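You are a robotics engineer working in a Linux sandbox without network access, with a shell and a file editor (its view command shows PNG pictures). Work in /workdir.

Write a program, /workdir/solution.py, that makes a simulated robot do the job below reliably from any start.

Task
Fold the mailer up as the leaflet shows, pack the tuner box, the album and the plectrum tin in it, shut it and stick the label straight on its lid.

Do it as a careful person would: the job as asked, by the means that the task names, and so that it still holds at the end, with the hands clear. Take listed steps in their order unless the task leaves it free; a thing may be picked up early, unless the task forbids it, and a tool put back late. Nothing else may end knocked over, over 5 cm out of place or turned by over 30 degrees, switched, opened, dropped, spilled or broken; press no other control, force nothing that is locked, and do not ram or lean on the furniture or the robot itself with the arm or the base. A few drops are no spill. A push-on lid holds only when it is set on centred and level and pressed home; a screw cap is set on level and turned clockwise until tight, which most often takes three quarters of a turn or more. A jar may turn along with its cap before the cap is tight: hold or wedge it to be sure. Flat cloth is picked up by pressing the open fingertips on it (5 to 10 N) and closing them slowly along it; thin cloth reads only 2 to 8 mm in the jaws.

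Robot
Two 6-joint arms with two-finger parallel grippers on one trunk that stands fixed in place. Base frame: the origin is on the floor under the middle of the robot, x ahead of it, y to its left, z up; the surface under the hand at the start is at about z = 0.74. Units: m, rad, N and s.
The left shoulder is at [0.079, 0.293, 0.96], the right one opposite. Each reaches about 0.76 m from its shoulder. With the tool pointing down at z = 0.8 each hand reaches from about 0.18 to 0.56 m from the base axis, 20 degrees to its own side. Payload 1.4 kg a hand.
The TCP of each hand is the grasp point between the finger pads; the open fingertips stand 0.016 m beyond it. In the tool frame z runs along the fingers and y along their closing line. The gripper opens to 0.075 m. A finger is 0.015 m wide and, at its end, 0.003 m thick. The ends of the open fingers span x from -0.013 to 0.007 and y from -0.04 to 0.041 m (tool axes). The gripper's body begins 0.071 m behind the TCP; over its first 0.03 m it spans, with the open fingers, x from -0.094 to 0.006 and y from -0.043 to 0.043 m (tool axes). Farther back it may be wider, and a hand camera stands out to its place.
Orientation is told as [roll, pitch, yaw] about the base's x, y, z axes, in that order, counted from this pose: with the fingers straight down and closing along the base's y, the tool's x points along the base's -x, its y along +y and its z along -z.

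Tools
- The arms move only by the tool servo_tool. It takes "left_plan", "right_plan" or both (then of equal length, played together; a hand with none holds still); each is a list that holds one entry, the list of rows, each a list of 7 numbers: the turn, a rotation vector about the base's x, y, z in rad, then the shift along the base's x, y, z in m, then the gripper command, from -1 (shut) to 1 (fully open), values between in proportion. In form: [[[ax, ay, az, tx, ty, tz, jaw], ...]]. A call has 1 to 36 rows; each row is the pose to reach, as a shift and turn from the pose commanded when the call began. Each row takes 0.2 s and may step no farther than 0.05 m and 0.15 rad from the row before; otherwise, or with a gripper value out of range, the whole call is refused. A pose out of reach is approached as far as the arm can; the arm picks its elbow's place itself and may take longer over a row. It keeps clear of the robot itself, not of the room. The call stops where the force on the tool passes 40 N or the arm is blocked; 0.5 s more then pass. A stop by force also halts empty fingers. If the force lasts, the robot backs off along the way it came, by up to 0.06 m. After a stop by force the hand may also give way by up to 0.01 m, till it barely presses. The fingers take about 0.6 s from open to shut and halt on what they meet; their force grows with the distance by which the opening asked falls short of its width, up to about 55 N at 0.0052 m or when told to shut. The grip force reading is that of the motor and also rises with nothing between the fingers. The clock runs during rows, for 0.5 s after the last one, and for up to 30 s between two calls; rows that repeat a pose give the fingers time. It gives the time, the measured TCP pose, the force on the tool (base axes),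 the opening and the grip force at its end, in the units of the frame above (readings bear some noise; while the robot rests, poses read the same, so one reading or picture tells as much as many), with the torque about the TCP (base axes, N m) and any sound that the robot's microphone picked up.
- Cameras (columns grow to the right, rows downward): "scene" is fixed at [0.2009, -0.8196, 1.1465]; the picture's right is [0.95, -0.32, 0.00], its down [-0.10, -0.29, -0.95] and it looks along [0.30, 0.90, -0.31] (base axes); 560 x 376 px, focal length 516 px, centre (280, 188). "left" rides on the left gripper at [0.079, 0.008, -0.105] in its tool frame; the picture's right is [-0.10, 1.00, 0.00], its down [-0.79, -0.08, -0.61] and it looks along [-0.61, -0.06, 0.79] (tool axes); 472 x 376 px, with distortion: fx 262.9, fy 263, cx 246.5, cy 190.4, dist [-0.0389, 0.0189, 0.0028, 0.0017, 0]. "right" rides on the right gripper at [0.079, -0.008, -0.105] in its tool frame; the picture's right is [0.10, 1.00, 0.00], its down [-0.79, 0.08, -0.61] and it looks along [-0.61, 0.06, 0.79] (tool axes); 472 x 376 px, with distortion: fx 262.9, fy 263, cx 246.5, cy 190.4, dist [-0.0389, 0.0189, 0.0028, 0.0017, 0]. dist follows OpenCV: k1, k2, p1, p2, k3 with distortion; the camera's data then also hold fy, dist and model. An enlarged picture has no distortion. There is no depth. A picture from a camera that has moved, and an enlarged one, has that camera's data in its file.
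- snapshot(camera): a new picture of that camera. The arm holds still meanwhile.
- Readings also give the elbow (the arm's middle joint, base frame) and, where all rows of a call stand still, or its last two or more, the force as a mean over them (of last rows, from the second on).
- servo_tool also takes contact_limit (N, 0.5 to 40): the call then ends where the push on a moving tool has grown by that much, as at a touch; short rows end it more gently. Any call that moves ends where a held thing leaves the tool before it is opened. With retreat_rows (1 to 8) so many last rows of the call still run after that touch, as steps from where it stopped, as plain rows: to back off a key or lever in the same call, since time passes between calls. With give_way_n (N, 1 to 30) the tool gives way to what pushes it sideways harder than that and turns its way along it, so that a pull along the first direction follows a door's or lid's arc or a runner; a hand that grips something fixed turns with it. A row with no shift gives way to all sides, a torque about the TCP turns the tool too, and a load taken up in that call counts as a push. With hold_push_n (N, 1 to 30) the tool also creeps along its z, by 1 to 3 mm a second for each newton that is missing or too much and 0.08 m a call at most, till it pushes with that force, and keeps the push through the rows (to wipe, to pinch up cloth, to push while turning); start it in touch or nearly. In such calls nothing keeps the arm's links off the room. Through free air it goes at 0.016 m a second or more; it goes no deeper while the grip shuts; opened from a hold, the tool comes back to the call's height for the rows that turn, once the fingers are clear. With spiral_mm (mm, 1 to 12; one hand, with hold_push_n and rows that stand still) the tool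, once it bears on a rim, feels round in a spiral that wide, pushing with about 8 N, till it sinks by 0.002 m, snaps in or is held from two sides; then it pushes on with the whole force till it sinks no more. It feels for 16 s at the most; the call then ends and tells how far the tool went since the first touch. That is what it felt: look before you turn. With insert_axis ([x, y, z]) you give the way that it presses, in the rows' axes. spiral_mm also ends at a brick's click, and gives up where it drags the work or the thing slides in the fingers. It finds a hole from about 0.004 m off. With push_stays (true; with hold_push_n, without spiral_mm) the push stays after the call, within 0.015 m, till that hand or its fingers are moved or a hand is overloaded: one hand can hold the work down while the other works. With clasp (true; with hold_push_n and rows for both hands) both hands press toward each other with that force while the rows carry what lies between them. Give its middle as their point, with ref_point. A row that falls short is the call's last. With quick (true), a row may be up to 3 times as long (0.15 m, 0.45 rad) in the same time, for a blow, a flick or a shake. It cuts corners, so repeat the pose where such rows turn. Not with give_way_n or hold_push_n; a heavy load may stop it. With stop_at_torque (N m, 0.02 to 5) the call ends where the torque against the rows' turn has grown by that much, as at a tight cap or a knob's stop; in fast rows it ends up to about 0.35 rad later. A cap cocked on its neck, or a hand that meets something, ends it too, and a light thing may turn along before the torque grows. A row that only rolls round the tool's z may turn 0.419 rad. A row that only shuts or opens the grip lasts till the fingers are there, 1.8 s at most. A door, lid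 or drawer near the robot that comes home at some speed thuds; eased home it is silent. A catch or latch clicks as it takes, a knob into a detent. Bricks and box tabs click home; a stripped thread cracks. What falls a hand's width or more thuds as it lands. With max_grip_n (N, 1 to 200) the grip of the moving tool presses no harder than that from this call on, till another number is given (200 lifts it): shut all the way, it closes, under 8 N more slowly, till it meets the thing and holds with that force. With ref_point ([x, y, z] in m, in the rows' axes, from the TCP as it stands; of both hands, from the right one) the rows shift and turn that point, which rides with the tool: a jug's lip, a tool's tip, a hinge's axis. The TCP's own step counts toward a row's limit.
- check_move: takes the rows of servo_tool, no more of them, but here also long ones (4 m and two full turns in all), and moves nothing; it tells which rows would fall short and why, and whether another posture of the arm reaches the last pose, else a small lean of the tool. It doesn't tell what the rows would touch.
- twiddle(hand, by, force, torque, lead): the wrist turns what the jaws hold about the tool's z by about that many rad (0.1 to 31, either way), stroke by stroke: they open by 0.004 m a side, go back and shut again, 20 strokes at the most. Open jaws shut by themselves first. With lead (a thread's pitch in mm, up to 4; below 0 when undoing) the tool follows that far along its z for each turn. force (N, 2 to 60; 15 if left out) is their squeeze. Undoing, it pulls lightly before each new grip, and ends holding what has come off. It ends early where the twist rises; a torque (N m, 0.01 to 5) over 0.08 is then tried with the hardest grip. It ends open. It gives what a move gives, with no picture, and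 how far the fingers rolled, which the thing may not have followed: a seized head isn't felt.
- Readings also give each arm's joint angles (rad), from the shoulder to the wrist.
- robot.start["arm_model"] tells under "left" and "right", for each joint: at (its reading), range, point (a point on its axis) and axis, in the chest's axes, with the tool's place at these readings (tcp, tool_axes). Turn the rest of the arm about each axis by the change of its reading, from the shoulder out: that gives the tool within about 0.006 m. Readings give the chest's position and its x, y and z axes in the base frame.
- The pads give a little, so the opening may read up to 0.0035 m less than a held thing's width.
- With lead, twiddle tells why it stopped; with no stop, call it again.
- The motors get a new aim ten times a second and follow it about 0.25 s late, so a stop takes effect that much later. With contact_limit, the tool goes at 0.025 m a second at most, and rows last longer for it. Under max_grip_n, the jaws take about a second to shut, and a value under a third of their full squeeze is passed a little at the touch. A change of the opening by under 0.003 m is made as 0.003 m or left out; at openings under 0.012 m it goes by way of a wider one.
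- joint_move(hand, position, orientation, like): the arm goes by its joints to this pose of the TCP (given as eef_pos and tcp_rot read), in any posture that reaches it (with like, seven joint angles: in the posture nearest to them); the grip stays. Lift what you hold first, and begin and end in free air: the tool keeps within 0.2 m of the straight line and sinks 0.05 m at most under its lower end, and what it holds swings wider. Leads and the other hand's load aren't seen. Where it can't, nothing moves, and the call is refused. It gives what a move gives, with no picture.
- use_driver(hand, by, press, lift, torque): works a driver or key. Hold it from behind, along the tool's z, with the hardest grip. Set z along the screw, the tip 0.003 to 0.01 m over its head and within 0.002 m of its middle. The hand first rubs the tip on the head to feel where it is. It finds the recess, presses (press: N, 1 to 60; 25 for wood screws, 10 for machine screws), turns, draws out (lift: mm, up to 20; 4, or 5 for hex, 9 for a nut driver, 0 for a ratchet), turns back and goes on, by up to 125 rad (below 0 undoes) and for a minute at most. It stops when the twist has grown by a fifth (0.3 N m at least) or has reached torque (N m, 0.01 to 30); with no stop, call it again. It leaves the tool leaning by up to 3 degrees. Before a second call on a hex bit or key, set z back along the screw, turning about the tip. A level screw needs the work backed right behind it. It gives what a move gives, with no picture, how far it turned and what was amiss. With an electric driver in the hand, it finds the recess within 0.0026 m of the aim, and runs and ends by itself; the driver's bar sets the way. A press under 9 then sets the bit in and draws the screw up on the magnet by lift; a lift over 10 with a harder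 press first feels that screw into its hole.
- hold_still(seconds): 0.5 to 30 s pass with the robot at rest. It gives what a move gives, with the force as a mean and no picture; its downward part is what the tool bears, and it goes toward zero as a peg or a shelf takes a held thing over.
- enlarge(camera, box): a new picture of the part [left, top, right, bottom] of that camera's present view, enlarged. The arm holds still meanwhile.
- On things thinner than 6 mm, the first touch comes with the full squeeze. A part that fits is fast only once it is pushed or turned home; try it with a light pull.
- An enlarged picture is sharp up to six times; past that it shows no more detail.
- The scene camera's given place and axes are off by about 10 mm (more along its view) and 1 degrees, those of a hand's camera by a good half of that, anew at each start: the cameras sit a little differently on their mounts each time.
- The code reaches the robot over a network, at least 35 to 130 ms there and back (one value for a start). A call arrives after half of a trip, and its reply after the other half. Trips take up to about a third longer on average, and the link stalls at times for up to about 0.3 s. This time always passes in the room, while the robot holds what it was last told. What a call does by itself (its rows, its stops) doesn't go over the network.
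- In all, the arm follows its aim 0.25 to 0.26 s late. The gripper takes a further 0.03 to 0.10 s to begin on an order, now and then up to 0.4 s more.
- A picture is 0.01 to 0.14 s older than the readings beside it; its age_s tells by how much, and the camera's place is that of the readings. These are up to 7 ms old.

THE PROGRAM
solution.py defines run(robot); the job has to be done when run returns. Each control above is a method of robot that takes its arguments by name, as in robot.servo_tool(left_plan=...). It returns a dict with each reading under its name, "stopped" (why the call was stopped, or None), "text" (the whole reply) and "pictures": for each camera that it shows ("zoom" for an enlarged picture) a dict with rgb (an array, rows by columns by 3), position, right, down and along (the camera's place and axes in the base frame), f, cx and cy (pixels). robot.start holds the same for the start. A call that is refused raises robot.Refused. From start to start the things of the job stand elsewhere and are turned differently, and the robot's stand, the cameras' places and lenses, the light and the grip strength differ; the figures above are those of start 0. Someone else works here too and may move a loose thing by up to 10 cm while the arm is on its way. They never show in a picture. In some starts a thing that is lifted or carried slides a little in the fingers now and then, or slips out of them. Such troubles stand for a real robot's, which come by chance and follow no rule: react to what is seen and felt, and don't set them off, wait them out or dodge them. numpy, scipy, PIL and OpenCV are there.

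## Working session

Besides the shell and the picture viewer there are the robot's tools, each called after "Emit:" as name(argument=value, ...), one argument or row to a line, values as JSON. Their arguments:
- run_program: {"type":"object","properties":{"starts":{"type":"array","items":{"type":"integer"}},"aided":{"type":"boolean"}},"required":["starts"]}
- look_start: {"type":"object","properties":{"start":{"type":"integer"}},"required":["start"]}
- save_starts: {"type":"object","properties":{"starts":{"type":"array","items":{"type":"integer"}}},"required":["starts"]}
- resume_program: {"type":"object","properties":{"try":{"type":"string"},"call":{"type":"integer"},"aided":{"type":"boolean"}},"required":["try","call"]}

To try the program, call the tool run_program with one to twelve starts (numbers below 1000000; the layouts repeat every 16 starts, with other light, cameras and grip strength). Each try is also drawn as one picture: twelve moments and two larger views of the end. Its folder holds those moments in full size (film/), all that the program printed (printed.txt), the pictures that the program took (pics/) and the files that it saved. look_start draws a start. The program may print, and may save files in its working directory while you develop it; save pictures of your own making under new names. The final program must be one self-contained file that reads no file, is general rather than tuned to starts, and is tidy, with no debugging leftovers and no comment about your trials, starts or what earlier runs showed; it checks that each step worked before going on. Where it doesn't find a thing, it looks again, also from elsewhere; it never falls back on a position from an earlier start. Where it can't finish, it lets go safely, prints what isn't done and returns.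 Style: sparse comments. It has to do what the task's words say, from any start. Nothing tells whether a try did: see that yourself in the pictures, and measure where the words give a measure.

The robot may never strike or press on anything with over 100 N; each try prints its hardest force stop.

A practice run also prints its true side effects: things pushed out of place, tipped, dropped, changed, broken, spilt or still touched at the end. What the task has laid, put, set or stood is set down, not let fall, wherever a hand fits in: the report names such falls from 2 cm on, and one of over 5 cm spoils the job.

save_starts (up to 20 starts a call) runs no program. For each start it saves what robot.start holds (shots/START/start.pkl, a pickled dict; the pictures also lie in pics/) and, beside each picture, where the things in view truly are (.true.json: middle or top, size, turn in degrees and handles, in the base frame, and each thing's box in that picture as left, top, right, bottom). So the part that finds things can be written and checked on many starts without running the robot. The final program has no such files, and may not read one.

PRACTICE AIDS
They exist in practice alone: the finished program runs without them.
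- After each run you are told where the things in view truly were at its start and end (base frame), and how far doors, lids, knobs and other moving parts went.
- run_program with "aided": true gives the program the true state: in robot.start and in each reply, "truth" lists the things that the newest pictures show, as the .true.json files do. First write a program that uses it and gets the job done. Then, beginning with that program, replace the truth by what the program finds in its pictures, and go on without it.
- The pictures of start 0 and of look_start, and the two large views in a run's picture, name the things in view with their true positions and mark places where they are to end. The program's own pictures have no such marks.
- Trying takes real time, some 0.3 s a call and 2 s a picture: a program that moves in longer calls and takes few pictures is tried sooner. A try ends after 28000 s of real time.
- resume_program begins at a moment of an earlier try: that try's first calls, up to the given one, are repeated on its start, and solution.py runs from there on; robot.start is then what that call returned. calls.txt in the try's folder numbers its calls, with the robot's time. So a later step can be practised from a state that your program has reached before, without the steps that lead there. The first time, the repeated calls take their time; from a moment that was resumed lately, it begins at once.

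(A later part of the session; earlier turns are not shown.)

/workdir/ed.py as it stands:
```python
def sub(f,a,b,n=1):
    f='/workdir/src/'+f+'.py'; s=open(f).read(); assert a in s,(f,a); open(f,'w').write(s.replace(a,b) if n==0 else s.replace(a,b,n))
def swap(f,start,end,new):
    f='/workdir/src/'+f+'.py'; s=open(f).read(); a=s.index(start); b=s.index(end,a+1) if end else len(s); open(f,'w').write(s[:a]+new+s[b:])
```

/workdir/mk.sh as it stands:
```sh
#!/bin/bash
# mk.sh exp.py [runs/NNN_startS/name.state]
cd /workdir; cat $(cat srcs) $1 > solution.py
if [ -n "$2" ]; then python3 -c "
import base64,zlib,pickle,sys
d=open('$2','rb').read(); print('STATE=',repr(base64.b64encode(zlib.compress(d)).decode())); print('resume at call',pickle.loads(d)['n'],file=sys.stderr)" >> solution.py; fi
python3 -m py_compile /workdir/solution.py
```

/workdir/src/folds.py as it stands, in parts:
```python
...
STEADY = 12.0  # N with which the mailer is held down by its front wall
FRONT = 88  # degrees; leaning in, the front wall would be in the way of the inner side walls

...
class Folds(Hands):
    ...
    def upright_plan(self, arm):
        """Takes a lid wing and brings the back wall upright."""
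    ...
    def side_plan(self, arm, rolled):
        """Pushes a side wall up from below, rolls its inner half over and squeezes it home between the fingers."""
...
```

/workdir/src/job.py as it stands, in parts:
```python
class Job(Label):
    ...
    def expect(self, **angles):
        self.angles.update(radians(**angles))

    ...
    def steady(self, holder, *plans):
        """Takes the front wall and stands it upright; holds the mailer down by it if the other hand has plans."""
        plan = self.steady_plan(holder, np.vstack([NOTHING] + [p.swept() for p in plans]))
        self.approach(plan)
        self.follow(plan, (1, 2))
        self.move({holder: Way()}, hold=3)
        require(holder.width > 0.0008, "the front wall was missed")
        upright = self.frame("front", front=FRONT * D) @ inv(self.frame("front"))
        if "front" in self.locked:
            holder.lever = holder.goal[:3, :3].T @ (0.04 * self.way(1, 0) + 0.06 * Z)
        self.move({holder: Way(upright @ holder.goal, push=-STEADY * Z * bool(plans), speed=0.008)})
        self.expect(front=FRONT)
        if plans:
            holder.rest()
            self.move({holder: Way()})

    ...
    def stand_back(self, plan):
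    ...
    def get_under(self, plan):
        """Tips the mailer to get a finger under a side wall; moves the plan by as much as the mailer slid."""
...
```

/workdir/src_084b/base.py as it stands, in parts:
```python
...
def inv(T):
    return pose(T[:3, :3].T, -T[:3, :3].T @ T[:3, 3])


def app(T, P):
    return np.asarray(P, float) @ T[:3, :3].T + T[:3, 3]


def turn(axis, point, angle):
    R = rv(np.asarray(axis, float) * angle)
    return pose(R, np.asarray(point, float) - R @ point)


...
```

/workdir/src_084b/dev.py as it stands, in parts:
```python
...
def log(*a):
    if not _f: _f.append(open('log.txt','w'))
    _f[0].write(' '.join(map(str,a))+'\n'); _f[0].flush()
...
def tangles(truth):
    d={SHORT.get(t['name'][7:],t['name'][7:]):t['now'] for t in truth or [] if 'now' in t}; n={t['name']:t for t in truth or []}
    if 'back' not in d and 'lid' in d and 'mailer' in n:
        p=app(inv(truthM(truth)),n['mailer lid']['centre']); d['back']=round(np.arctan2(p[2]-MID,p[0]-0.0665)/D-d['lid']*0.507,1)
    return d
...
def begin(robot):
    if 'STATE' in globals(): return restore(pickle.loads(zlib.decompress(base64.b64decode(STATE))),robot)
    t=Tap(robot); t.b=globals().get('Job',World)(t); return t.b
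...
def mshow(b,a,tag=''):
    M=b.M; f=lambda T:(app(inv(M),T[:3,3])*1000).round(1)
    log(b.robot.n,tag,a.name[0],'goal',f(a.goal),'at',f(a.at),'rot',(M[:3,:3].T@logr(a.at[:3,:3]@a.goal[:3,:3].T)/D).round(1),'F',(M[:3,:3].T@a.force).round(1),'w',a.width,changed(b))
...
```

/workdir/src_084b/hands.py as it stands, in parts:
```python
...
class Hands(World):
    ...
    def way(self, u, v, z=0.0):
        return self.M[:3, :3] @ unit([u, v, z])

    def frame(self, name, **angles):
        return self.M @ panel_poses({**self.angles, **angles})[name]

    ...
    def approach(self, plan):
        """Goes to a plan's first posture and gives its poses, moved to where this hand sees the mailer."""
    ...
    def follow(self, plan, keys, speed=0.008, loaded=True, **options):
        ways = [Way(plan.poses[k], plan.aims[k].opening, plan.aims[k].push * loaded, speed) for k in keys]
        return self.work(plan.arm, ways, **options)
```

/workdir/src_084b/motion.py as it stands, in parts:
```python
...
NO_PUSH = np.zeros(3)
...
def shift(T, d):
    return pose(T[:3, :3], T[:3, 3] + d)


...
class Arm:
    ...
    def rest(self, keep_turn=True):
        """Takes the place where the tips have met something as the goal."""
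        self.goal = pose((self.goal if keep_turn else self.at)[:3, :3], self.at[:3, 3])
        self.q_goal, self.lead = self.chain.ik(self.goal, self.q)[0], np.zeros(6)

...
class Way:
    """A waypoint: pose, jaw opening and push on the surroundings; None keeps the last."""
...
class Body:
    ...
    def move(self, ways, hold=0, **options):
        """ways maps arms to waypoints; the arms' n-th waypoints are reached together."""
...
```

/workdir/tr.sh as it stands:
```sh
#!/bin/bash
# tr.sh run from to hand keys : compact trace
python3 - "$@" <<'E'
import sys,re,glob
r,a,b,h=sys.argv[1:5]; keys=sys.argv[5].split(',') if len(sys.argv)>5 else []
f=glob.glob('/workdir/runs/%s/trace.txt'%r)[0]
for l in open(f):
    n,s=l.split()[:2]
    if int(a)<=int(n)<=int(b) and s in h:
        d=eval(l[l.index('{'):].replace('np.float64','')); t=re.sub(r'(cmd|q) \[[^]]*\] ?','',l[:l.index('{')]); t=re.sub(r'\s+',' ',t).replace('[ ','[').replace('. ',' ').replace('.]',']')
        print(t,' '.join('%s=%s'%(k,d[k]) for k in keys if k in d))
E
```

Emit:
resume_program(
  try="084_start39",
  call=352,
  aided=true,
)

```text
start 39: the program ran to its end; ended at 952 s after 74 calls; force stops 0; side effects: none; picture: runs/086_start39/film.png
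truly, at the start (base frame, m): mailer middle [0.357, -0.152, 0.741], turned -107.0 degrees; tuner box middle [0.413, 0.193, 0.749], turned -82.0 degrees; mailer inside top [0.361, -0.154, 0.743], turned -107.0 degrees; album middle [0.608, 0.075, 0.748], turned 138.0 degrees; plectrum tin middle [0.297, 0.194, 0.748], turned 51.0 degrees; label middle [0.445, -0.439, 0.815], turned -88.0 degrees; mailer right outer wall middle [0.315, -0.286, 0.741], turned to 0.0 degrees (shut 90.0, open 0.0); mailer right wall top middle [0.305, -0.319, 0.741], turned to 0.0 degrees (shut 90.0, open 0.0); mailer right front ear middle [0.224, -0.253, 0.741], turned to -0.0 degrees (shut 90.0, open 0.0); mailer right inner wall middle [0.295, -0.352, 0.741], turned to 0.0 degrees (shut 90.0, open 0.0); mailer right back ear middle [0.409, -0.31, 0.741], turned to 0.0 degrees (shut 90.0, open 0.0); mailer front wall middle [0.263, -0.123, 0.741], turned to 0.0 degrees (shut 90.0, open 0.0); mailer back wall middle [0.451, -0.182, 0.741], turned to -0.0 degrees (shut 90.0, open 0.0); mailer right lid wing middle [0.508, -0.326, 0.741], turned to 0.0 degrees (shut 90.0, open 0.0); label feeder middle [0.471, -0.438, 0.777], turned -88.0 degrees; mailer lid middle [0.543, -0.21, 0.741], turned to -0.0 degrees (shut 90.0, open 0.0)
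truly, at the end (base frame, m): mailer middle [0.36, 0.031, 0.741], turned -89.0 degrees; tuner box middle [0.407, 0.402, 0.749], turned 17.0 degrees; mailer inside top [0.364, 0.031, 0.743], turned -89.0 degrees; album middle [0.52, 0.407, 0.748], turned -165.0 degrees; plectrum tin middle [0.29, 0.396, 0.748], turned -132.0 degrees; label middle [0.445, -0.439, 0.815], turned -88.0 degrees; mailer tuck flap middle [0.427, 0.032, 0.962], turned to 0.0 degrees (shut 90.0, open 0.0); mailer left lid wing middle [0.425, 0.153, 0.871], turned to -0.1 degrees (shut 90.0, open 0.0); mailer right lid wing middle [0.429, -0.088, 0.871], turned to 0.7 degrees (shut 90.0, open 0.0); mailer left wall top middle [0.358, 0.136, 0.805], turned to 81.2 degrees (shut 90.0, open 0.0); mailer right wall top middle [0.362, -0.074, 0.805], turned to 79.6 degrees (shut 90.0, open 0.0); mailer lid middle [0.427, 0.032, 0.869], turned to 0.7 degrees (shut 90.0, open 0.0); mailer left outer wall middle [0.358, 0.139, 0.773], turned to 89.6 degrees (shut 90.0, open 0.0); mailer left inner wall middle [0.358, 0.132, 0.775], turned to 98.0 degrees (shut 90.0, open 0.0); mailer right front ear middle [0.325, -0.075, 0.772], turned to 89.6 degrees (shut 90.0, open 0.0); mailer right outer wall middle [0.362, -0.078, 0.773], turned to 89.6 degrees (shut 90.0, open 0.0)
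truly, parts that move: mailer right outer wall turns from 90 (shut) to 0 (open) degrees: 0 at the start, 0 to 90.4 on the way, 89.6 at the end; mailer right wall top turns from 90 (shut) to 0 (open) degrees: 0 at the start, 0 to 98.2 on the way, 79.6 at the end; mailer right front ear turns from 90 (shut) to 0 (open) degrees: -0 at the start, -0 to 90 on the way, 89.6 at the end; mailer right inner wall turns from 90 (shut) to 0 (open) degrees: 0 at the start, 0 to 110.8 on the way, 99.7 at the end; mailer right back ear turns from 90 (shut) to 0 (open) degrees: 0 at the start, 0 to 92 on the way, 89.6 at the end; mailer front wall turns from 90 (shut) to 0 (open) degrees: 0 at the start, 0 to 90.2 on the way, 90.1 at the end; mailer back wall turns from 90 (shut) to 0 (open) degrees: -0 at the start, -0 to 92 on the way, 89.2 at the end; mailer right lid wing turns from 90 (shut) to 0 (open) degrees: 0 at the start, 0 to 0.8 on the way, 0.7 at the end
DONE 10
```

```bash
cd /workdir; cat runs/086_start39/log.txt | cut -c1-200; ./tr.sh 086_start39 353 430 lr box,back,front,outer_l,top_l,inner_l,top_r,inner_r | cut -c1-220
```

```text
    sight 363 l 0.75 [ 1.8 12.  -2.3]
  !! call 382 heard: click, click
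  look 393 3 share 0.82 moved [ 6. -4.] -0.6 err [0.7 0.9] -0.0 back 89/87.9(0.4) lid -1/1.0(0.5) outer_l 90/89.6(0.9) top_l 80/81.2(0.9) inner_l 99/98.1(0.6)
== 9 lock the left side | call 393 t 878 | (0.365 0.032 0)
  !! call 415 heard: click, click
  look 426 3 share 0.71 moved [6. 4.] 0.8 err [1.3 1.8] 0.5 outer_r 90/None(0.7) top_r 80/79.6(0.8) inner_r 99/None(0.2)
== 10 lock the right side | call 426 t 952 | (0.360 0.031 1)
353 r goal [-78.2 -70.5 86.1] at [-82.7 -75.2 79.9] push [0 0 0] F [1.1 -1.6 1.7] w 0.0401  box=[0.7, -0.7, -0.0, 0.0] back=72.2 front=80.8
354 r goal [-78.2 -70.5 86.1] at [-80.5 -73.5 83.2] push [0 0 0] F [-0.1 0.5 -0.9] w 0.0401  box=[0.7, -0.7, -0.0, 0.0] back=72.2 front=80.8
355 r goal [-78.2 -70.5 86.1] at [-74.6 -67.6 89.3] push [0 0 0] F [-1.5 -1.5 0.4] w 0.0401  box=[0.7, -0.7, -0.0, 0.0] back=72.2 front=80.8
357 r goal [-71.5 -40 38 ] at [-70.8 -41.5 36 ] push [0 0 0] F [-0.5 -2.3 1.4] w 0.0022  box=[2.0, 6.6, -0.5, 0.0] back=72.7 front=83.0
358 r goal [-71.5 -40 38 ] at [-70.8 -41.3 36.1] push [0 0 0] F [-1.6 -1.6 1.3] w 0.0022  box=[2.0, 6.6, -0.5, 0.0] back=72.7 front=83.0
359 r goal [-67.6 -40 38.3] at [-67 -39 37.5] push [0 0 -12] F [-2.2 0 13.9] w 0.0022  box=[2.0, 7.6, -0.5, 0.0] back=72.7 front=89.2
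360 r goal [-67 -39 37.5] at [-66.3 -39.1 37.6] push [0 0 -12] F [0.2 -0.5 12.2] w 0.0022  box=[2.0, 7.6, -0.5, 0.0] back=72.7 front=89.3
362 l goal [117.4 181.4 152.3] at [117.6 180.3 151.5] push [0 0 0] F [-1.8 -1 0.6] w 0.0449  box=[2.0, 7.6, -0.5, 0.0] back=72.7 front=89.2
364 l goal [106.6 126.1 121.3] at [105.6 126.7 120.9] push [0 0 0] F [3.4 2.7 -0.1] w 0.0019  box=[2.3, -4.3, 0.0, 0.0] back=71.2 front=89.2
364 r goal [-66.3 -50.5 37.5] at [-65.7 -50.4 37.9] push [0 0 -12] F [-0.4 0.8 11.5] w 0.0022  box=[2.3, -4.3, 0.0, 0.0] back=71.2 front=89.2
365 l goal [106.6 126.1 121.3] at [105.7 126.7 120.9] push [0 0 0] F [3.3 2.7 0.3] w 0.0019  box=[2.3, -4.3, 0.0, 0.0] back=71.2 front=89.2
366 l goal [56.7 126.2 127.4] at [58.7 127.3 127.9] push [0.3 0 -5 ] F [2.9 1.5 5 ] w 0.0019  box=[2.3, -4.3, 0.0, 0.0] back=92.0 front=89.2
366 r goal [-66.3 -50.5 37.5] at [-65.3 -49.8 37.8] push [-0.3 -0 -12 ] F [2.3 2.1 14.3] w 0.0022  box=[2.3, -4.3, 0.0, 0.0] back=92.0 front=89.2
368 l goal [69.9 178 157.7] at [70.2 177 155.1] push [0 0 0] F [0.3 -0.7 -1.4] w 0.06  box=[2.3, -4.3, 0.0, 0.0] back=88.9 front=89.2
368 r goal [-66.3 -50.5 37.5] at [-65.7 -50.3 37.7] push [0 0 -12] F [-0 0.5 11.2] w 0.0022  box=[2.3, -4.3, 0.0, 0.0] back=88.9 front=89.2
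369 l goal [-30.3 257.1 43 ] at [-33.8 253.9 43.3] push [0 0 0] F [1.9 0.9 -0.8] w 0.0  box=[2.3, -4.3, 0.0, 0.0] back=88.9 front=89.2
370 l goal [-30.3 257.1 43 ] at [-29.2 258.3 41.9] push [0 0 0] F [0 0 -1.8] w 0.0  box=[2.3, -4.3, 0.0, 0.0] back=88.9 front=89.2
372 l goal [-30.5 257 1 ] at [-31 257.5 -1.5] push [0 0 0] F [-0.9 -0.2 1.3] w 0.0  box=[5.1, -4.4, -0.4, 0.0] back=88.9 front=89.2
372 r goal [-63.8 -50.2 37.5] at [-63.3 -50 37.7] push [0 0 -12] F [0.2 0.6 11.8] w 0.0022  box=[5.1, -4.4, -0.4, 0.0] back=88.9 front=89.2
373 r goal [-60.9 -54 50.9] at [-60.1 -57.5 48 ] push [0 0 0] F [-0.5 0.1 -2.1] w 0.0022  box=[6.1, -6.4, -0.4, 5.0] back=87.4 front=89.4
374 l goal [-30.5 228 0.9] at [-28.8 229.6 -1.2] push [0 0 0] F [-1.1 -0.4 0.7] w 0.0  box=[6.1, -6.4, -0.4, 5.0] back=87.4 front=89.4
375 r goal [-63.8 -50.2 37.5] at [-65.8 -51 37.6] push [0 0 -12] F [-0.7 -1.8 18.5] w 0.0022  box=[2.1, -6.4, -0.4, 0.0] back=85.8 front=89.6 outer_l=10.7 top_l=6.8 inner_l=6.3
375 l goal [-26.3 228.6 18.5] at [-30.9 224.7 18.6] push [0 -2.5 0.6] F [1.2 2.4 -1.7] w 0.0  box=[2.1, -6.4, -0.4, 0.0] back=85.8 front=89.6 outer_l=10.7 top_l=6.8 inner_l=6.3
377 l goal [-8.5 94.2 20.4] at [-13.4 89.9 17.2] push [0 0 -2] F [-3.3 1 2.6] w 0.0312  box=[4.7, -4.6, -0.5, 0.0] back=86.1 front=89.7 outer_l=88.9 top_l=98.0 inner_l=56.7
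377 r goal [-61.3 -49.2 37.5] at [-63.1 -49.8 37.5] push [0 0 -12] F [-0.4 -2.5 19.9] w 0.0022  box=[4.7, -4.6, -0.5, 0.0] back=86.1 front=89.7 outer_l=88.9 top_l=98.0 inner_l=56.7
378 l goal [-8.5 97.7 17.6] at [-12.7 92.2 16.5] push [0 0 0] F [-2.8 0.2 3.1] w 0.0252  box=[4.7, -4.6, -0.5, 0.0] back=86.1 front=89.7 outer_l=89.1 top_l=96.6 inner_l=64.9
378 r goal [-61.3 -49.2 37.5] at [-63.1 -49.7 37.5] push [0 0 -12] F [-0.5 -1.5 20.3] w 0.0022  box=[4.7, -4.6, -0.5, 0.0] back=86.1 front=89.7 outer_l=89.1 top_l=96.6 inner_l=64.9
379 l goal [-8.5 105.4 15.6] at [-11.3 100.5 16.1] push [0 0 0] F [-1 -2.8 10.8] w 0.0084  box=[5.7, -5.6, -0.5, 0.0] front=89.6 outer_l=90.0 top_l=69.9 inner_l=110.2
379 r goal [-61.3 -49.2 37.5] at [-63 -49.7 37.5] push [0 0 -12] F [0.3 -1.3 19.6] w 0.0022  box=[5.7, -5.6, -0.5, 0.0] front=89.6 outer_l=90.0 top_l=69.9 inner_l=110.2
380 l goal [-8.5 105.4 15.6] at [-11.2 100.5 16.1] push [0 0 0] F [-0.8 -2.9 10.6] w 0.0084  box=[5.7, -5.6, -0.5, 0.0] front=89.6 outer_l=90.0 top_l=69.9 inner_l=110.2
381 l goal [-8.5 105.4 15.6] at [-11.2 100.5 16.1] push [0 0 0] F [-2.6 -2.4 8.2] w 0.0091  box=[5.7, -5.6, -0.5, 0.0] front=89.6 outer_l=90.0 top_l=70.5 inner_l=109.5
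382 l goal [-8.5 105.4 9.9] at [-10 100.2 15.8] push [0 0 -10] F [-5 2.1 20.5] w 0.0094  box=[5.7, -5.6, -0.5, 0.0] back=86.2 front=89.5 outer_l=90.4 top_l=80.5 inner_l=99.8
383 l goal [-8.5 105.4 9.9] at [-11.6 100.4 13.4] push [0 0 0] F [-5.2 2.2 8.3] w 0.0091  box=[5.7, -5.6, -0.5, 0.0] back=86.5 front=89.5 outer_l=90.4 top_l=80.5 inner_l=99.8
384 l goal [-11.6 100.4 13.4] at [-13.2 102.4 10 ] push [0 0 0] F [1.9 -0.5 0.1] w 0.0163  box=[5.7, -4.6, -0.5, 0.0] front=89.6 outer_l=89.7 top_l=81.2 inner_l=98.4
385 l goal [-11.6 100.4 13.4] at [-13.3 102.4 10 ] push [0 0 0] F [0.6 -1 -0.9] w 0.0302  box=[5.7, -4.6, -0.5, 0.0] front=89.6 outer_l=89.6 top_l=81.2 inner_l=98.1
386 l goal [-34.6 97.2 68.8] at [-28.2 92.6 72.6] push [0 0 0] F [0.4 1.2 -1.4] w 0.0302  box=[5.7, -4.6, -0.5, 0.0] front=89.6 outer_l=89.6 top_l=81.2 inner_l=98.1
387 r goal [-61.3 -49.2 37.5] at [-63.5 -51.9 33.3] push [0 0 0] F [-0.4 -0 1.4] w 0.0302  box=[5.7, -4.6, -0.5, 0.0] front=89.6 outer_l=89.6 top_l=81.2 inner_l=98.1
388 r goal [-61.4 -81 88.4] at [-58.6 -80.1 89.9] push [0 0 0] F [0.4 0.9 -1.2] w 0.0302  box=[5.7, -4.6, -0.5, 0.0] front=89.6 outer_l=89.6 top_l=81.2 inner_l=98.1
389 r goal [-55.8 -253.3 380.4] at [-57.7 -253 384.3] push [0 0 0] F [1.4 0.2 -1.7] w 0.0302  box=[5.7, -4.6, -0.5, 0.0] back=88.0 front=89.6 outer_l=89.6 top_l=81.2 inner_l=98.1
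390 l goal [-73.5 200 380.5] at [-75.7 199.5 383.7] push [0 0 0] F [0.7 -0.8 -2 ] w 0.0302  box=[5.7, -4.6, -0.5, 0.0] back=87.9 outer_l=89.6 top_l=81.2 inner_l=98.1
394 l goal [-67.8 70.4 86.8] at [-74.6 75.1 79.7] push [0 0 0] F [-0.3 1.4 1.9] w 0.0403  box=[-0.7, -0.9, 0.0, 0.0] back=88.0 front=89.6 outer_l=89.6 top_l=81.2 inner_l=98.1
395 l goal [-67.8 70.4 86.8] at [-67.5 69.1 85.8] push [0 0 0] F [-0.3 0.6 -0.2] w 0.0403  box=[-0.7, -0.9, 0.0, 0.0] back=88.0 front=89.6 outer_l=89.6 top_l=81.2 inner_l=98.1
397 l goal [-67.2 40.3 34.3] at [-68 41.5 30.8] push [0 0 0] F [-1.6 1.6 3 ] w 0.0022  box=[0.4, -0.9, 0.1, 0.0] back=88.0 front=89.6 outer_l=89.6 top_l=81.2 inner_l=98.1
398 l goal [-67.2 40.3 34.3] at [-67.8 41.4 30.8] push [0 0 0] F [-1.6 1.2 0.8] w 0.0022  box=[0.4, -1.9, 0.1, 0.0] back=88.0 front=89.6 outer_l=89.6 top_l=81.2 inner_l=98.1
399 l goal [-67.8 40.3 34.2] at [-67.7 42.4 32.2] push [0 0 -12] F [3.2 -1.7 7.8] w 0.0022  box=[-0.6, -0.9, 0.1, 1.0] back=88.0 front=89.6 outer_l=89.6 top_l=81.2 inner_l=98.1
400 l goal [-67.7 42.4 32.2] at [-67.1 42.7 32.2] push [0 0 -12] F [2.2 -1 10.1] w 0.0022  box=[-0.6, -0.9, 0.1, 1.0] back=88.0 front=89.6 outer_l=89.6 top_l=81.2 inner_l=98.1
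401 r goal [-32 -260.8 43 ] at [-42.3 -260.2 39.1] push [0 0 0] F [-1.5 0.2 1.1] w 0.0  box=[-0.6, -0.9, 0.1, 1.0] back=88.1 front=89.6 outer_l=89.6 top_l=81.2 inner_l=98.1
402 r goal [-32 -260.8 43 ] at [-29.7 -260.8 43.2] push [0 0 0] F [0.5 0.3 -1.5] w 0.0  box=[-0.6, -0.9, 0.1, 1.0] back=88.1 front=89.5 outer_l=89.6 top_l=81.2 inner_l=98.1
403 r goal [-32 -260.8 43 ] at [-29.4 -259.9 44.9] push [0 0 0] F [0.3 1.5 -2.7] w 0.0  box=[-0.6, -0.9, 0.1, 1.0] back=88.1 front=89.5 outer_l=89.6 top_l=81.2 inner_l=98.1
405 r goal [-30 -256.3 8.3] at [-30.6 -256.1 6.1] push [0 0 0] F [-1.5 0.8 1.8] w 0.0  box=[3.2, 2.7, 0.0, 1.0] back=88.1 front=89.5 outer_l=89.6 top_l=81.2 inner_l=98.1
405 l goal [-63.9 46.2 32.2] at [-63.3 46.5 32.1] push [0 0 -12] F [0.8 -0.4 14 ] w 0.0022  box=[3.2, 2.7, 0.0, 1.0] back=88.1 front=89.5 outer_l=89.6 top_l=81.2 inner_l=98.1
406 l goal [-61.3 49.6 46 ] at [-63.3 51.8 42.8] push [0 0 0] F [0.2 -0.4 -2.1] w 0.0022  box=[2.2, 5.8, -1.0, 5.0] back=88.1 front=89.5 outer_l=89.6 top_l=81.2 inner_l=98.1
407 r goal [-30 -227.3 8.3] at [-29.4 -227.9 6.3] push [0 0 0] F [-1.2 -0.1 0.9] w 0.0  box=[1.2, 4.8, -1.0, 5.0] front=89.5 outer_l=89.6 top_l=81.2 inner_l=98.1
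408 l goal [-63.9 46.2 32.2] at [-68 49.9 31.5] push [0 0 -12] F [-0.2 5.6 24.3] w 0.0022  box=[-0.8, 4.8, -1.0, 0.0] front=90.2 outer_l=89.6 top_l=81.2 inner_l=98.0 top_r=6.1 inner_r=5.5
408 r goal [-26.7 -227.7 25.7] at [-29.6 -225.8 25.4] push [0 2.5 0.6] F [2.2 -2.1 -2.7] w 0.0  box=[-0.8, 4.8, -1.0, 0.0] front=90.2 outer_l=89.6 top_l=81.2 inner_l=98.0 top_r=6.1 inner_r=5.5
410 r goal [-8.1 -93.5 27.7] at [-14.2 -91.8 25.6] push [0 0 -2] F [-1.7 -1.2 2.9] w 0.0326  box=[4.2, 1.8, 0.4, 0.0] front=90.0 outer_l=89.6 top_l=81.2 inner_l=98.0 top_r=98.2 inner_r=52.5
410 l goal [-59.1 42.8 32.2] at [-63.2 45.3 31.4] push [0 0 -12] F [0.6 4.4 25 ] w 0.0022  box=[4.2, 1.8, 0.4, 0.0] front=90.0 outer_l=89.6 top_l=81.2 inner_l=98.0 top_r=98.2 inner_r=52.5
411 r goal [-8 -97 25] at [-14.2 -96.5 24.2] push [0 0 0] F [-2.7 -3.5 1.6] w 0.0235  box=[4.2, 1.8, 0.4, 0.0] front=90.0 outer_l=89.6 top_l=81.2 inner_l=98.0 top_r=96.9 inner_r=64.5
411 l goal [-59.1 42.8 32.2] at [-63.2 45.3 31.4] push [0 0 -12] F [-1 4.7 23.5] w 0.0022  box=[4.2, 1.8, 0.4, 0.0] front=90.0 outer_l=89.6 top_l=81.2 inner_l=98.0 top_r=96.9 inner_r=64.5
412 r goal [-8.1 -104.7 23 ] at [-12.6 -103.5 24.4] push [0 0 0] F [-3.2 0.8 8.4] w 0.0086  box=[5.2, 1.8, 0.4, 0.0] front=90.0 outer_l=89.6 top_l=81.2 inner_l=98.0 top_r=69.2 inner_r=110.8
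412 l goal [-59.1 42.8 32.2] at [-63.1 45.2 31.4] push [0 0 -12] F [0.6 4.5 23.3] w 0.0022  box=[5.2, 1.8, 0.4, 0.0] front=90.0 outer_l=89.6 top_l=81.2 inner_l=98.0 top_r=69.2 inner_r=110.8
413 r goal [-8.1 -104.7 23 ] at [-12.5 -103.5 24.4] push [0 0 0] F [-2.3 0.7 8 ] w 0.0086  box=[5.2, 1.8, 0.4, 0.0] front=90.0 outer_l=89.6 top_l=81.2 inner_l=98.0 top_r=69.2 inner_r=110.8
414 r goal [-8.1 -104.7 23 ] at [-12.5 -103.5 24.5] push [0 0 0] F [-1.9 3 6.4] w 0.0091  box=[5.2, 1.8, 0.4, 0.0] front=90.0 outer_l=89.6 top_l=81.2 inner_l=98.0 top_r=69.7 inner_r=110.3
415 r goal [-8.2 -104.7 17.1] at [-11.6 -102.3 23.7] push [0 0 -10] F [-4.4 -2.1 17 ] w 0.0096  box=[5.2, 1.8, 0.4, 0.0] front=90.0 outer_l=89.6 top_l=81.2 inner_l=98.0 top_r=79.5 inner_r=100.8
416 r goal [-8.2 -104.7 17.1] at [-12.5 -104.1 22.4] push [0 0 0] F [-5.3 -3.2 9.1] w 0.0096  box=[5.2, 1.8, 0.4, 0.0] front=90.0 outer_l=89.6 top_l=81.2 inner_l=98.0 top_r=79.5 inner_r=100.8
417 r goal [-12.5 -104.1 22.4] at [-13.9 -104.5 20 ] push [0 0 0] F [1.2 1 0.1] w 0.0156  box=[5.2, 1.8, 0.4, 0.0] front=90.1 outer_l=89.6 top_l=81.2 inner_l=98.0 top_r=79.6 inner_r=99.7
418 r goal [-12.5 -104.1 22.4] at [-15.4 -106 18.9] push [0 0 0] F [1.7 1.2 -0.7] w 0.0295  box=[5.2, 1.8, 0.4, 0.0] front=90.1 outer_l=89.6 top_l=81.2 inner_l=98.0 top_r=79.6 inner_r=99.7
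419 r goal [-32.2 -101.6 79 ] at [-27.2 -96.2 82 ] push [0 0 0] F [-0.6 -0 -1.8] w 0.0295  box=[5.2, 1.8, 0.4, 0.0] front=90.1 outer_l=89.6 top_l=81.2 inner_l=98.0 top_r=79.6 inner_r=99.7
420 l goal [-59.1 42.8 32.2] at [-62.9 45.2 26.7] push [0 0 0] F [0.7 0.9 0.8] w 0.03  box=[5.2, 1.8, 0.4, 0.0] front=90.1 outer_l=89.6 top_l=81.2 inner_l=98.0 top_r=79.6 inner_r=99.7
421 l goal [-60.8 80.3 79 ] at [-51.1 75 83.4] push [0 0 0] F [-0.1 -1.6 -0.9] w 0.03  box=[5.2, 1.8, 0.4, 0.0] front=90.1 outer_l=89.6 top_l=81.2 inner_l=98.0 top_r=79.6 inner_r=99.7
422 l goal [-68.8 207.4 380.5] at [-69.6 206.2 382.3] push [0 0 0] F [-0.7 -0.9 -1.8] w 0.03  box=[5.2, 1.8, 0.4, 0.0] back=89.2 front=90.1 top_r=79.6 inner_r=99.7
423 r goal [-51.8 -245.9 380.4] at [-53.3 -248.1 384.6] push [0 0 0] F [-1.1 0.5 -1.8] w 0.0295  box=[5.2, 1.8, 0.4, 0.0] back=89.4 outer_l=89.6 top_l=81.2 inner_l=98.0 top_r=79.6
```

```bash
cd /workdir; python3 - <<'E'
from ed import *
sub('folds','FRONT = 88 ','FRONT = 87 ')
sub('job','''        upright = self.frame("front", front=FRONT * D) @ inv(self.frame("front"))
        if "front" in self.locked:
            holder.lever = holder.goal[:3, :3].T @ (0.04 * self.way(1, 0) + 0.06 * Z)
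        self.move({holder: Way(upright @ holder.goal, push=-STEADY * Z * bool(plans), speed=0.008)})
        self.expect(front=FRONT)
''','''        before = self.frame("front")
        if "front" in self.locked:
            holder.lever = holder.goal[:3, :3].T @ (0.04 * self.way(1, 0) + 0.06 * Z)
        else:
            self.expect(front=FRONT)
        self.move({holder: Way(self.frame("front") @ inv(before) @ holder.goal, push=-STEADY * Z * bool(plans), speed=0.008)})
''')
E
cat > exp/stall.py <<'E'
def run(robot):
    global FRONT
    FRONT=91.5
    b=begin(robot); arm=b.left; holder=b.right
    plan=b.side_plan(arm,False); up=b.upright_plan(arm)
    b.steady(holder,plan,up); b.stand_back(up); b.approach(plan); b.get_under(plan)
    b.follow(plan, range(3, len(plan.Q) - 3), 0.005); mshow(b,arm,'rolled')
    b.follow(plan, [-3], 0.005); b.follow(plan, [-2], 0.005, max_grip_n=200); b.move({arm: Way()}, hold=4); mshow(b,arm,'squeezed')
    for grip,down in ((14,10),(24,20),(40,26),(200,26)):
        b.move({arm: Way()}, hold=2, max_grip_n=grip)
        b.move({arm: [Way(push=-down * Z), Way(shift(arm.goal,-0.005*Z), speed=0.002)]}); mshow(b,arm,('stroke',grip,down)); log(tangles(b.robot.truth).get('top_l'))
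        b.move({arm: Way(push=NO_PUSH)}); arm.rest(); mshow(b,arm,'rest')
        if b.clicks: return
    T=arm.goal; p=app(T,[0,0,-0.02])
    for a in (8,-8,12,-12,0):
        b.move({arm: Way(turn(b.way(1,0),p,a*D)@T,push=-10*Z,speed=0.003)}); mshow(b,arm,('roll',a)); log(tangles(b.robot.truth).get('top_l'))
E
./mk.sh exp/stall.py runs/084_start39/s08.state; cat src/motion.py | sed -n 75,241p
```

```text
    def rebase(self, cmd=None):
        self.cmd, self.goal, self.q_goal = self.reported if cmd is None else cmd, self.at, self.q
        self.lead, self.push = np.zeros(6), NO_PUSH

    def rest(self, keep_turn=True):
        """Takes the place where the tips have met something as the goal."""
        self.goal = pose((self.goal if keep_turn else self.at)[:3, :3], self.at[:3, 3])
        self.q_goal, self.lead = self.chain.ik(self.goal, self.q)[0], np.zeros(6)

    def command(self, T, push):
        """The command that brings the tips to T, allowing for friction and for the push wanted."""
        q, _ = self.chain.ik(T, self.q_goal)
        self.lead = np.clip(self.lead + (q - self.q_goal) / 0.003, -1, 1)
        self.goal, self.q_goal, self.push = T, q, push
        return self.aim()

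    def aim(self):
        T, J, _ = self.chain.fk(self.q_goal, True)
        q = self.q_goal - self.zero - self.bend(self.q_goal, self.lead) + LAG * self.lead + self.torques(T, J) / KP
        return self.chain.fk(np.clip(q, self.chain.lo + 0.015, self.chain.hi - 0.015))

    def correction(self):
        e = np.clip(self.q_goal - self.q, -0.03, 0.03)
        ahead = self.lead * LAG
        new = np.where(e * ahead > 0, ahead + e, np.sign(e) * LAG * 0.8)
        self.lead = np.where(np.abs(e) > [0.0012, 0.002, 0.002, 0.004, 0.004, 0.008], new, ahead) / LAG
        return self.aim()

    def solids(self, q=None, width=None):
        """Convex pieces that make up the hand, then those of the arm."""
        T, _, p = self.chain.fk(self.q if q is None else q, True)
        hand = [app(T, s) for s in hand_solids(self.width if width is None else width)]
        motor = app(T, WRIST) + MOTOR * (p[4] - app(T, WRIST))
        links = [(p[0] - 0.03 * Z, p[1], 0.05), (p[1], p[2], 0.045), (p[2], p[3], 0.045), (p[3], motor, 0.042), (motor, p[5], 0.04)]
        return hand, [np.vstack([a + r * BALL, b + r * BALL]) for a, b, r in links]


def slab(x0, x1, y0, y1, z):
    return [(x, y, z) for x in (x0, x1) for y in (y0, y1)]


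BALL = np.array([unit(np.subtract(p, 1)) for p in np.ndindex(3, 3, 3) if p != (1, 1, 1)])
FINGER = [(0, -0.006, 0.003), (-0.027, -0.031, 0.008), (-0.051, -0.052, 0.018), (-0.067, -0.094, 0.026), (-0.085, -0.094, 0.029)]


def hand_solids(width):
    out = []
    for s in (-1, 1):
        cuts = [slab(x, 0.006, s * width / 2, s * (width / 2 + t), z) for z, x, t in FINGER]
        out += [a + b for a, b in zip(cuts, cuts[1:])]
    half = max(0.046, width / 2 + 0.03)
    out.append(slab(-0.098, 0.006, -half, half, -0.085) + slab(-0.098, 0.006, -0.046, 0.046, -0.11))
    out.append(slab(-0.095, -0.014, -0.03, 0.03, -0.11) + slab(-0.075, -0.014, -0.03, 0.03, -0.17))
    out.append(slab(-0.02, 0.11, -0.02, 0.02, -0.115) + slab(-0.02, 0.11, -0.02, 0.02, -0.15))
    return [np.array(s) for s in out]


class Way:
    """A waypoint: pose, jaw opening and push on the surroundings; None keeps the last."""

    def __init__(self, T=None, opening=None, push=None, speed=0.03):
        self.T, self.opening, self.push, self.speed = T, opening, push, speed


class Body:
    """Both arms, moved by waypoints."""

    def __init__(self, robot):
        self.robot = robot
        self.arms = {h: Arm(h, robot.start) for h in SIDES}
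        self.left, self.right = self.arms["left"], self.arms["right"]
        self.reply = robot.start
        self.clicks = 0

    def send(self, rows, again=2, **options):
        """Plays rows of commands; after a stop by force it takes them up again that many times."""
        count = len(next(iter(rows.values())))
        for a in range(0, count, 36):
            plans, first = {}, {h: self.arms[h].cmd for h in rows}
            for h, part in rows.items():
                arm, part = self.arms[h], part[a:a + 36]
                C = arm.cmd @ inv(TO_TIP)
                plans[h + "_plan"] = [[
                    [*map(float, logr(T[:3, :3] @ C[:3, :3].T)), *map(float, (T @ inv(TO_TIP) - C)[:3, 3]),
                     float(np.clip(w / 0.0375 - 1, -1, 1))] for T, w in part]]
                arm.cmd = part[-1][0]
            self.reply = self.robot.servo_tool(**plans, **options)
            self.clicks += self.reply["text"].count("click")
            for arm in self.arms.values():
                arm.read(self.reply)
            short = re.findall(r"(left|right) hand out of reach.*?\(row (\d+):.*?short by ([\d.]+) m", self.reply["text"])
            stop = re.search(r"row (\d+).*(left the tool|force on the tool)", self.reply["stopped"] or "")
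            if stop and (again or "left" in stop[2]):
                still = {h: [(arm.cmd, arm.opening)] for h, arm in self.arms.items() if h not in rows}
                for arm in self.arms.values():
                    arm.cmd = arm.reported
                if still:
                    self.play(still)
                done = a + min(int(stop[1]), count - a - 1)
                return self.play({h: part[done:] for h, part in rows.items()}, again=again - ("force" in stop[2]), **options)
            if self.reply["stopped"]:
                for arm in self.arms.values():
                    arm.rebase()
                return False
            if short:
                k = min(int(row) for _, row, _ in short)
                for h in rows:
                    A, B = (first[h], *[T for T, _ in rows[h][a:]])[k - 1:k + 1]
                    left = sum(float(d) for g, row, d in short if g == h and int(row) == k)
                    self.arms[h].rebase(blend(B, A, min(1.0, left / (gap(A, B)[0] + 1e-6))))
                return False
        return True

    def play(self, rows, **options):
        """Sends commands, with rows put in where a step would be too long."""
        last = {h: self.arms[h].cmd for h in rows}
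        out = {h: [] for h in rows}
        for i in range(len(next(iter(rows.values())))):
            steps = [gap(last[h] @ inv(TO_TIP), rows[h][i][0] @ inv(TO_TIP)) for h in rows]
            n = int(max(max(d / 0.047, a / 0.14) for d, a in steps)) + 1
            for h in rows:
                T, w = rows[h][i]
                out[h] += [(blend(last[h], T, (k + 1) / n), w) for k in range(n)]
                last[h] = T
        return self.send(out, **options)

    def move(self, ways, hold=0, **options):
        """ways maps arms to waypoints; the arms' n-th waypoints are reached together."""
        ways = {a: w if isinstance(w, list) else [w] for a, w in ways.items()}
        rows = {a.name: [] for a in ways}
        for i in range(max(map(len, ways.values()))):
            legs, n = {}, 1
            for a, ws in ways.items():
                w = ws[i] if i < len(ws) else Way()
                T = a.goal if w.T is None else w.T
                push = a.push if w.push is None else np.asarray(w.push, float)
                d, ang = gap(a.goal, T)
                n = max(n, int(np.ceil(max(d / w.speed, ang / 0.12, np.linalg.norm(push - a.push) / 3) - 1e-6)))
                legs[a] = (a.goal, T, a.push, push, a.opening)
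                a.opening = a.opening if w.opening is None else w.opening
            for a, (A, B, f, g, was) in legs.items():
                for t in np.arange(1, n + 1) / n:
                    rows[a.name].append((a.command(blend(A, B, t), f + t * (g - f)), was + t * (a.opening - was)))
        for h in rows:
            rows[h] += rows[h][-1:] * hold
        return self.play(rows, **options)

    def settle(self, *arms, tol=0.0012, tries=3):
        for _ in range(tries):
            off = [a for a in arms if gap(a.at, a.goal)[0] > tol]
            if not off:
                break
            self.play({a.name: [(a.correction(), a.opening)] for a in off})

    def resync(self, arm):
        """In free air: if the hand is far from where it was sent, gives the motors an absolute command."""
        distance, angle = gap(arm.at, arm.goal)
        if distance < 0.017 and angle < 0.08:
            return False
        arm.rebase()
        try:
            self.reply = self.robot.joint_move(hand=arm.name, position=self.reply[arm.name + "_eef_pos"], orientation=self.reply[arm.name + "_tcp_rot"],
                                               like=self.reply[arm.name + "_joint angles"])
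        except self.robot.Refused:
            return True
        arm.read(self.reply)
        return Trueresume at call 352
```

Emit:
resume_program(
  try="084_start39",
  call=352,
  aided=true,
)

```text
start 39: the program ran to its end; ended at 882 s after 47 calls; force stops 0; side effects: ml box front is still touched; ml box left side is still touched; ml box left inner is still touched; picture: runs/087_start39/film.png
truly, at the start (base frame, m): mailer middle [0.357, -0.152, 0.741], turned -107.0 degrees; tuner box middle [0.413, 0.193, 0.749], turned -82.0 degrees; mailer inside top [0.361, -0.154, 0.743], turned -107.0 degrees; album middle [0.608, 0.075, 0.748], turned 138.0 degrees; plectrum tin middle [0.297, 0.194, 0.748], turned 51.0 degrees; label middle [0.445, -0.439, 0.815], turned -88.0 degrees; mailer right outer wall middle [0.315, -0.286, 0.741], turned to 0.0 degrees (shut 90.0, open 0.0); mailer right wall top middle [0.305, -0.319, 0.741], turned to 0.0 degrees (shut 90.0, open 0.0); mailer right front ear middle [0.224, -0.253, 0.741], turned to -0.0 degrees (shut 90.0, open 0.0); mailer right inner wall middle [0.295, -0.352, 0.741], turned to 0.0 degrees (shut 90.0, open 0.0); mailer right back ear middle [0.409, -0.31, 0.741], turned to 0.0 degrees (shut 90.0, open 0.0); mailer front wall middle [0.263, -0.123, 0.741], turned to 0.0 degrees (shut 90.0, open 0.0); mailer back wall middle [0.451, -0.182, 0.741], turned to -0.0 degrees (shut 90.0, open 0.0); mailer right lid wing middle [0.508, -0.326, 0.741], turned to 0.0 degrees (shut 90.0, open 0.0); label feeder middle [0.471, -0.438, 0.777], turned -88.0 degrees; mailer lid middle [0.543, -0.21, 0.741], turned to -0.0 degrees (shut 90.0, open 0.0)
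truly, at the end (base frame, m): mailer middle [0.371, 0.042, 0.741], turned -89.0 degrees; tuner box middle [0.407, 0.402, 0.749], turned 17.0 degrees; mailer inside top [0.375, 0.042, 0.743], turned -89.0 degrees; album middle [0.52, 0.407, 0.748], turned -165.0 degrees; plectrum tin middle [0.29, 0.396, 0.748], turned -132.0 degrees; label middle [0.445, -0.439, 0.815], turned -88.0 degrees; mailer left front ear middle [0.334, 0.147, 0.771], turned to 89.9 degrees (shut 90.0, open 0.0); mailer left outer wall middle [0.37, 0.15, 0.773], turned to 90.3 degrees (shut 90.0, open 0.0); mailer left inner wall middle [0.37, 0.144, 0.775], turned to 101.0 degrees (shut 90.0, open 0.0); mailer left wall top middle [0.37, 0.147, 0.805], turned to 79.4 degrees (shut 90.0, open 0.0); mailer front wall middle [0.305, 0.041, 0.773], turned to 91.2 degrees (shut 90.0, open 0.0); mailer left back ear middle [0.408, 0.148, 0.773], turned to 89.9 degrees (shut 90.0, open 0.0); mailer right front ear middle [0.336, -0.068, 0.771], turned to 80.9 degrees (shut 90.0, open 0.0); mailer right back ear middle [0.411, -0.061, 0.773], turned to 91.7 degrees (shut 90.0, open 0.0); mailer right outer wall middle [0.373, -0.098, 0.742], turned to 0.1 degrees (shut 90.0, open 0.0); mailer back wall middle [0.439, 0.043, 0.773], turned to 86.8 degrees (shut 90.0, open 0.0)
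truly, parts that move: mailer right outer wall turns from 90 (shut) to 0 (open) degrees: 0 at the start, 0 to 4.4 on the way, 0.1 at the end; mailer right wall top turns from 90 (shut) to 0 (open) degrees: 0 at the start, 0 to 0.4 on the way, 0.4 at the end; mailer right front ear turns from 90 (shut) to 0 (open) degrees: -0 at the start, -0 to 81 on the way, 80.9 at the end; mailer right inner wall turns from 90 (shut) to 0 (open) degrees: 0 at the start, 0 to 0.3 on the way, 0.3 at the end; mailer right back ear turns from 90 (shut) to 0 (open) degrees: 0 at the start, 0 to 92 on the way, 91.7 at the end; mailer front wall turns from 90 (shut) to 0 (open) degrees: 0 at the start, 0 to 92 on the way, 91.2 at the end; mailer back wall turns from 90 (shut) to 0 (open) degrees: -0 at the start, -0 to 92 on the way, 86.8 at the end; mailer right lid wing turns from 90 (shut) to 0 (open) degrees: 0 at the start, 0 to 0.8 on the way, 0.7 at the end
```

```bash
cd /workdir; cat runs/087_start39/log.txt | cut -c1-220
```

```text
    sight 365 l 0.79 [ 1.8 11.5 -2.4]
379 rolled l goal [-8.5 94.2 20.4] at [-13.7  89.6  17.6] rot [-1.3  1.5  0. ] F [-1.9  0.4  2.1] w 0.0319 {'fear_l': 89.5, 'inner_l': 71.6, 'outer_l': 88.4, 'top_l': 83.4, 'front': 91.2, 'fear_r': 80.9, 'bear_l': 89.4, 
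382 squeezed l goal [ -8.5 105.4  15.7] at [-11.7 100.5  14.8] rot [-0.8  0.7 -0.6] F [-1.1 -2.5  8.9] w 0.0084 {'outer_l': 90.0, 'inner_l': 110.5, 'top_l': 69.6}
384 ('stroke', 14, 10) l goal [ -8.5 105.4  10.7] at [-10.4 100.4  15.2] rot [-0.7  0.4 -0.8] F [-3.  -0.8 21.6] w 0.0091 {'inner_l': 108.7, 'top_l': 71.4}
71.4
385 rest l goal [-11.3 100.7  12.7] at [-11.3 100.7  12.7] rot [-0.8  0.5 -0.9] F [-3.5 -1.  11.3] w 0.0091 {'inner_l': 107.8}
  !! call 387 left hand out of reach, approached as far as the arm can: row 8 (row 8: the arm would meet the robot's body; short by 0.005 m and 0.0 rad)
387 ('stroke', 24, 20) l goal [-12.  100.3  13. ] at [-12.  100.3  13. ] rot [0. 0. 0.] F [-1.5  0.8 25. ] w 0.0089 {'top_l': 72.9}
72.9
388 rest l goal [-11.7 100.2  12.1] at [-11.7 100.2  12.1] rot [-0.2 -0.1  0.1] F [-2.9  0.5  2.7] w 0.0089 {}
  !! call 390 left hand out of reach, approached as far as the arm can: row 8 (row 8: the arm would meet the robot's body; short by 0.008 m and 0.035 rad)
390 ('stroke', 40, 26) l goal [-9.5 98.7 17. ] at [-9.5 98.7 17. ] rot [0. 0. 0.] F [-0.3  1.3 24.2] w 0.0086 {'inner_l': 106.8}
73.4
391 rest l goal [-11.5 100.3  12.4] at [-11.5 100.3  12.4] rot [0.1 0.4 0.3] F [-2.6 -0.3  0.1] w 0.0086 {}
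  !! call 393 left hand out of reach, approached as far as the arm can: row 8 (row 8: the arm would meet the robot's body; short by 0.012 m and 0.035 rad)
393 ('stroke', 200, 26) l goal [-10.5  99.8  16.9] at [-10.5  99.8  16.9] rot [0. 0. 0.] F [ 1.8  0.5 19.3] w 0.0084 {}
73.4
394 rest l goal [-11.6 100.4  12.1] at [-11.6 100.4  12.1] rot [0.1 0.4 0.3] F [ 0.2 -0.1  1. ] w 0.0084 {}
395 ('roll', 8) l goal [-11.6 103.   12.2] at [-10.6 100.4  14.3] rot [-3.3  0.6  1.7] F [-6.1 10.5 15.9] w 0.0096 {'inner_l': 103.1, 'top_l': 77.2}
77.2
396 ('roll', -8) l goal [-11.6  97.8  12.3] at [-11.  103.3  13.4] rot [ 4.5 -1.2 -0.3] F [  4.2 -10.9  10.3] w 0.0094 {'inner_l': 105.0, 'top_l': 75.2}
75.2
  !! call 397 heard: click, click
397 ('roll', 12) l goal [-11.6 104.2  12.4] at [ -6.9 101.1  13.8] rot [-4.7  0.7  1.6] F [-5.8 16.6 15.4] w 0.0115 {'inner_l': 100.4, 'top_l': 79.9}
79.9
398 ('roll', -12) l goal [-11.6  96.6  12.5] at [-10.1 109.   12. ] rot [ 7.1 -1.9  0.1] F [  3.9 -13.4   9.6] w 0.0101 {'top_l': 78.7}
78.7
399 ('roll', 0) l goal [-11.6 100.4  12.1] at [ -9.9 108.1  12.6] rot [ 1.3 -0.1  0.5] F [-3.4  4.6 15.8] w 0.0084 {}
79.4
```

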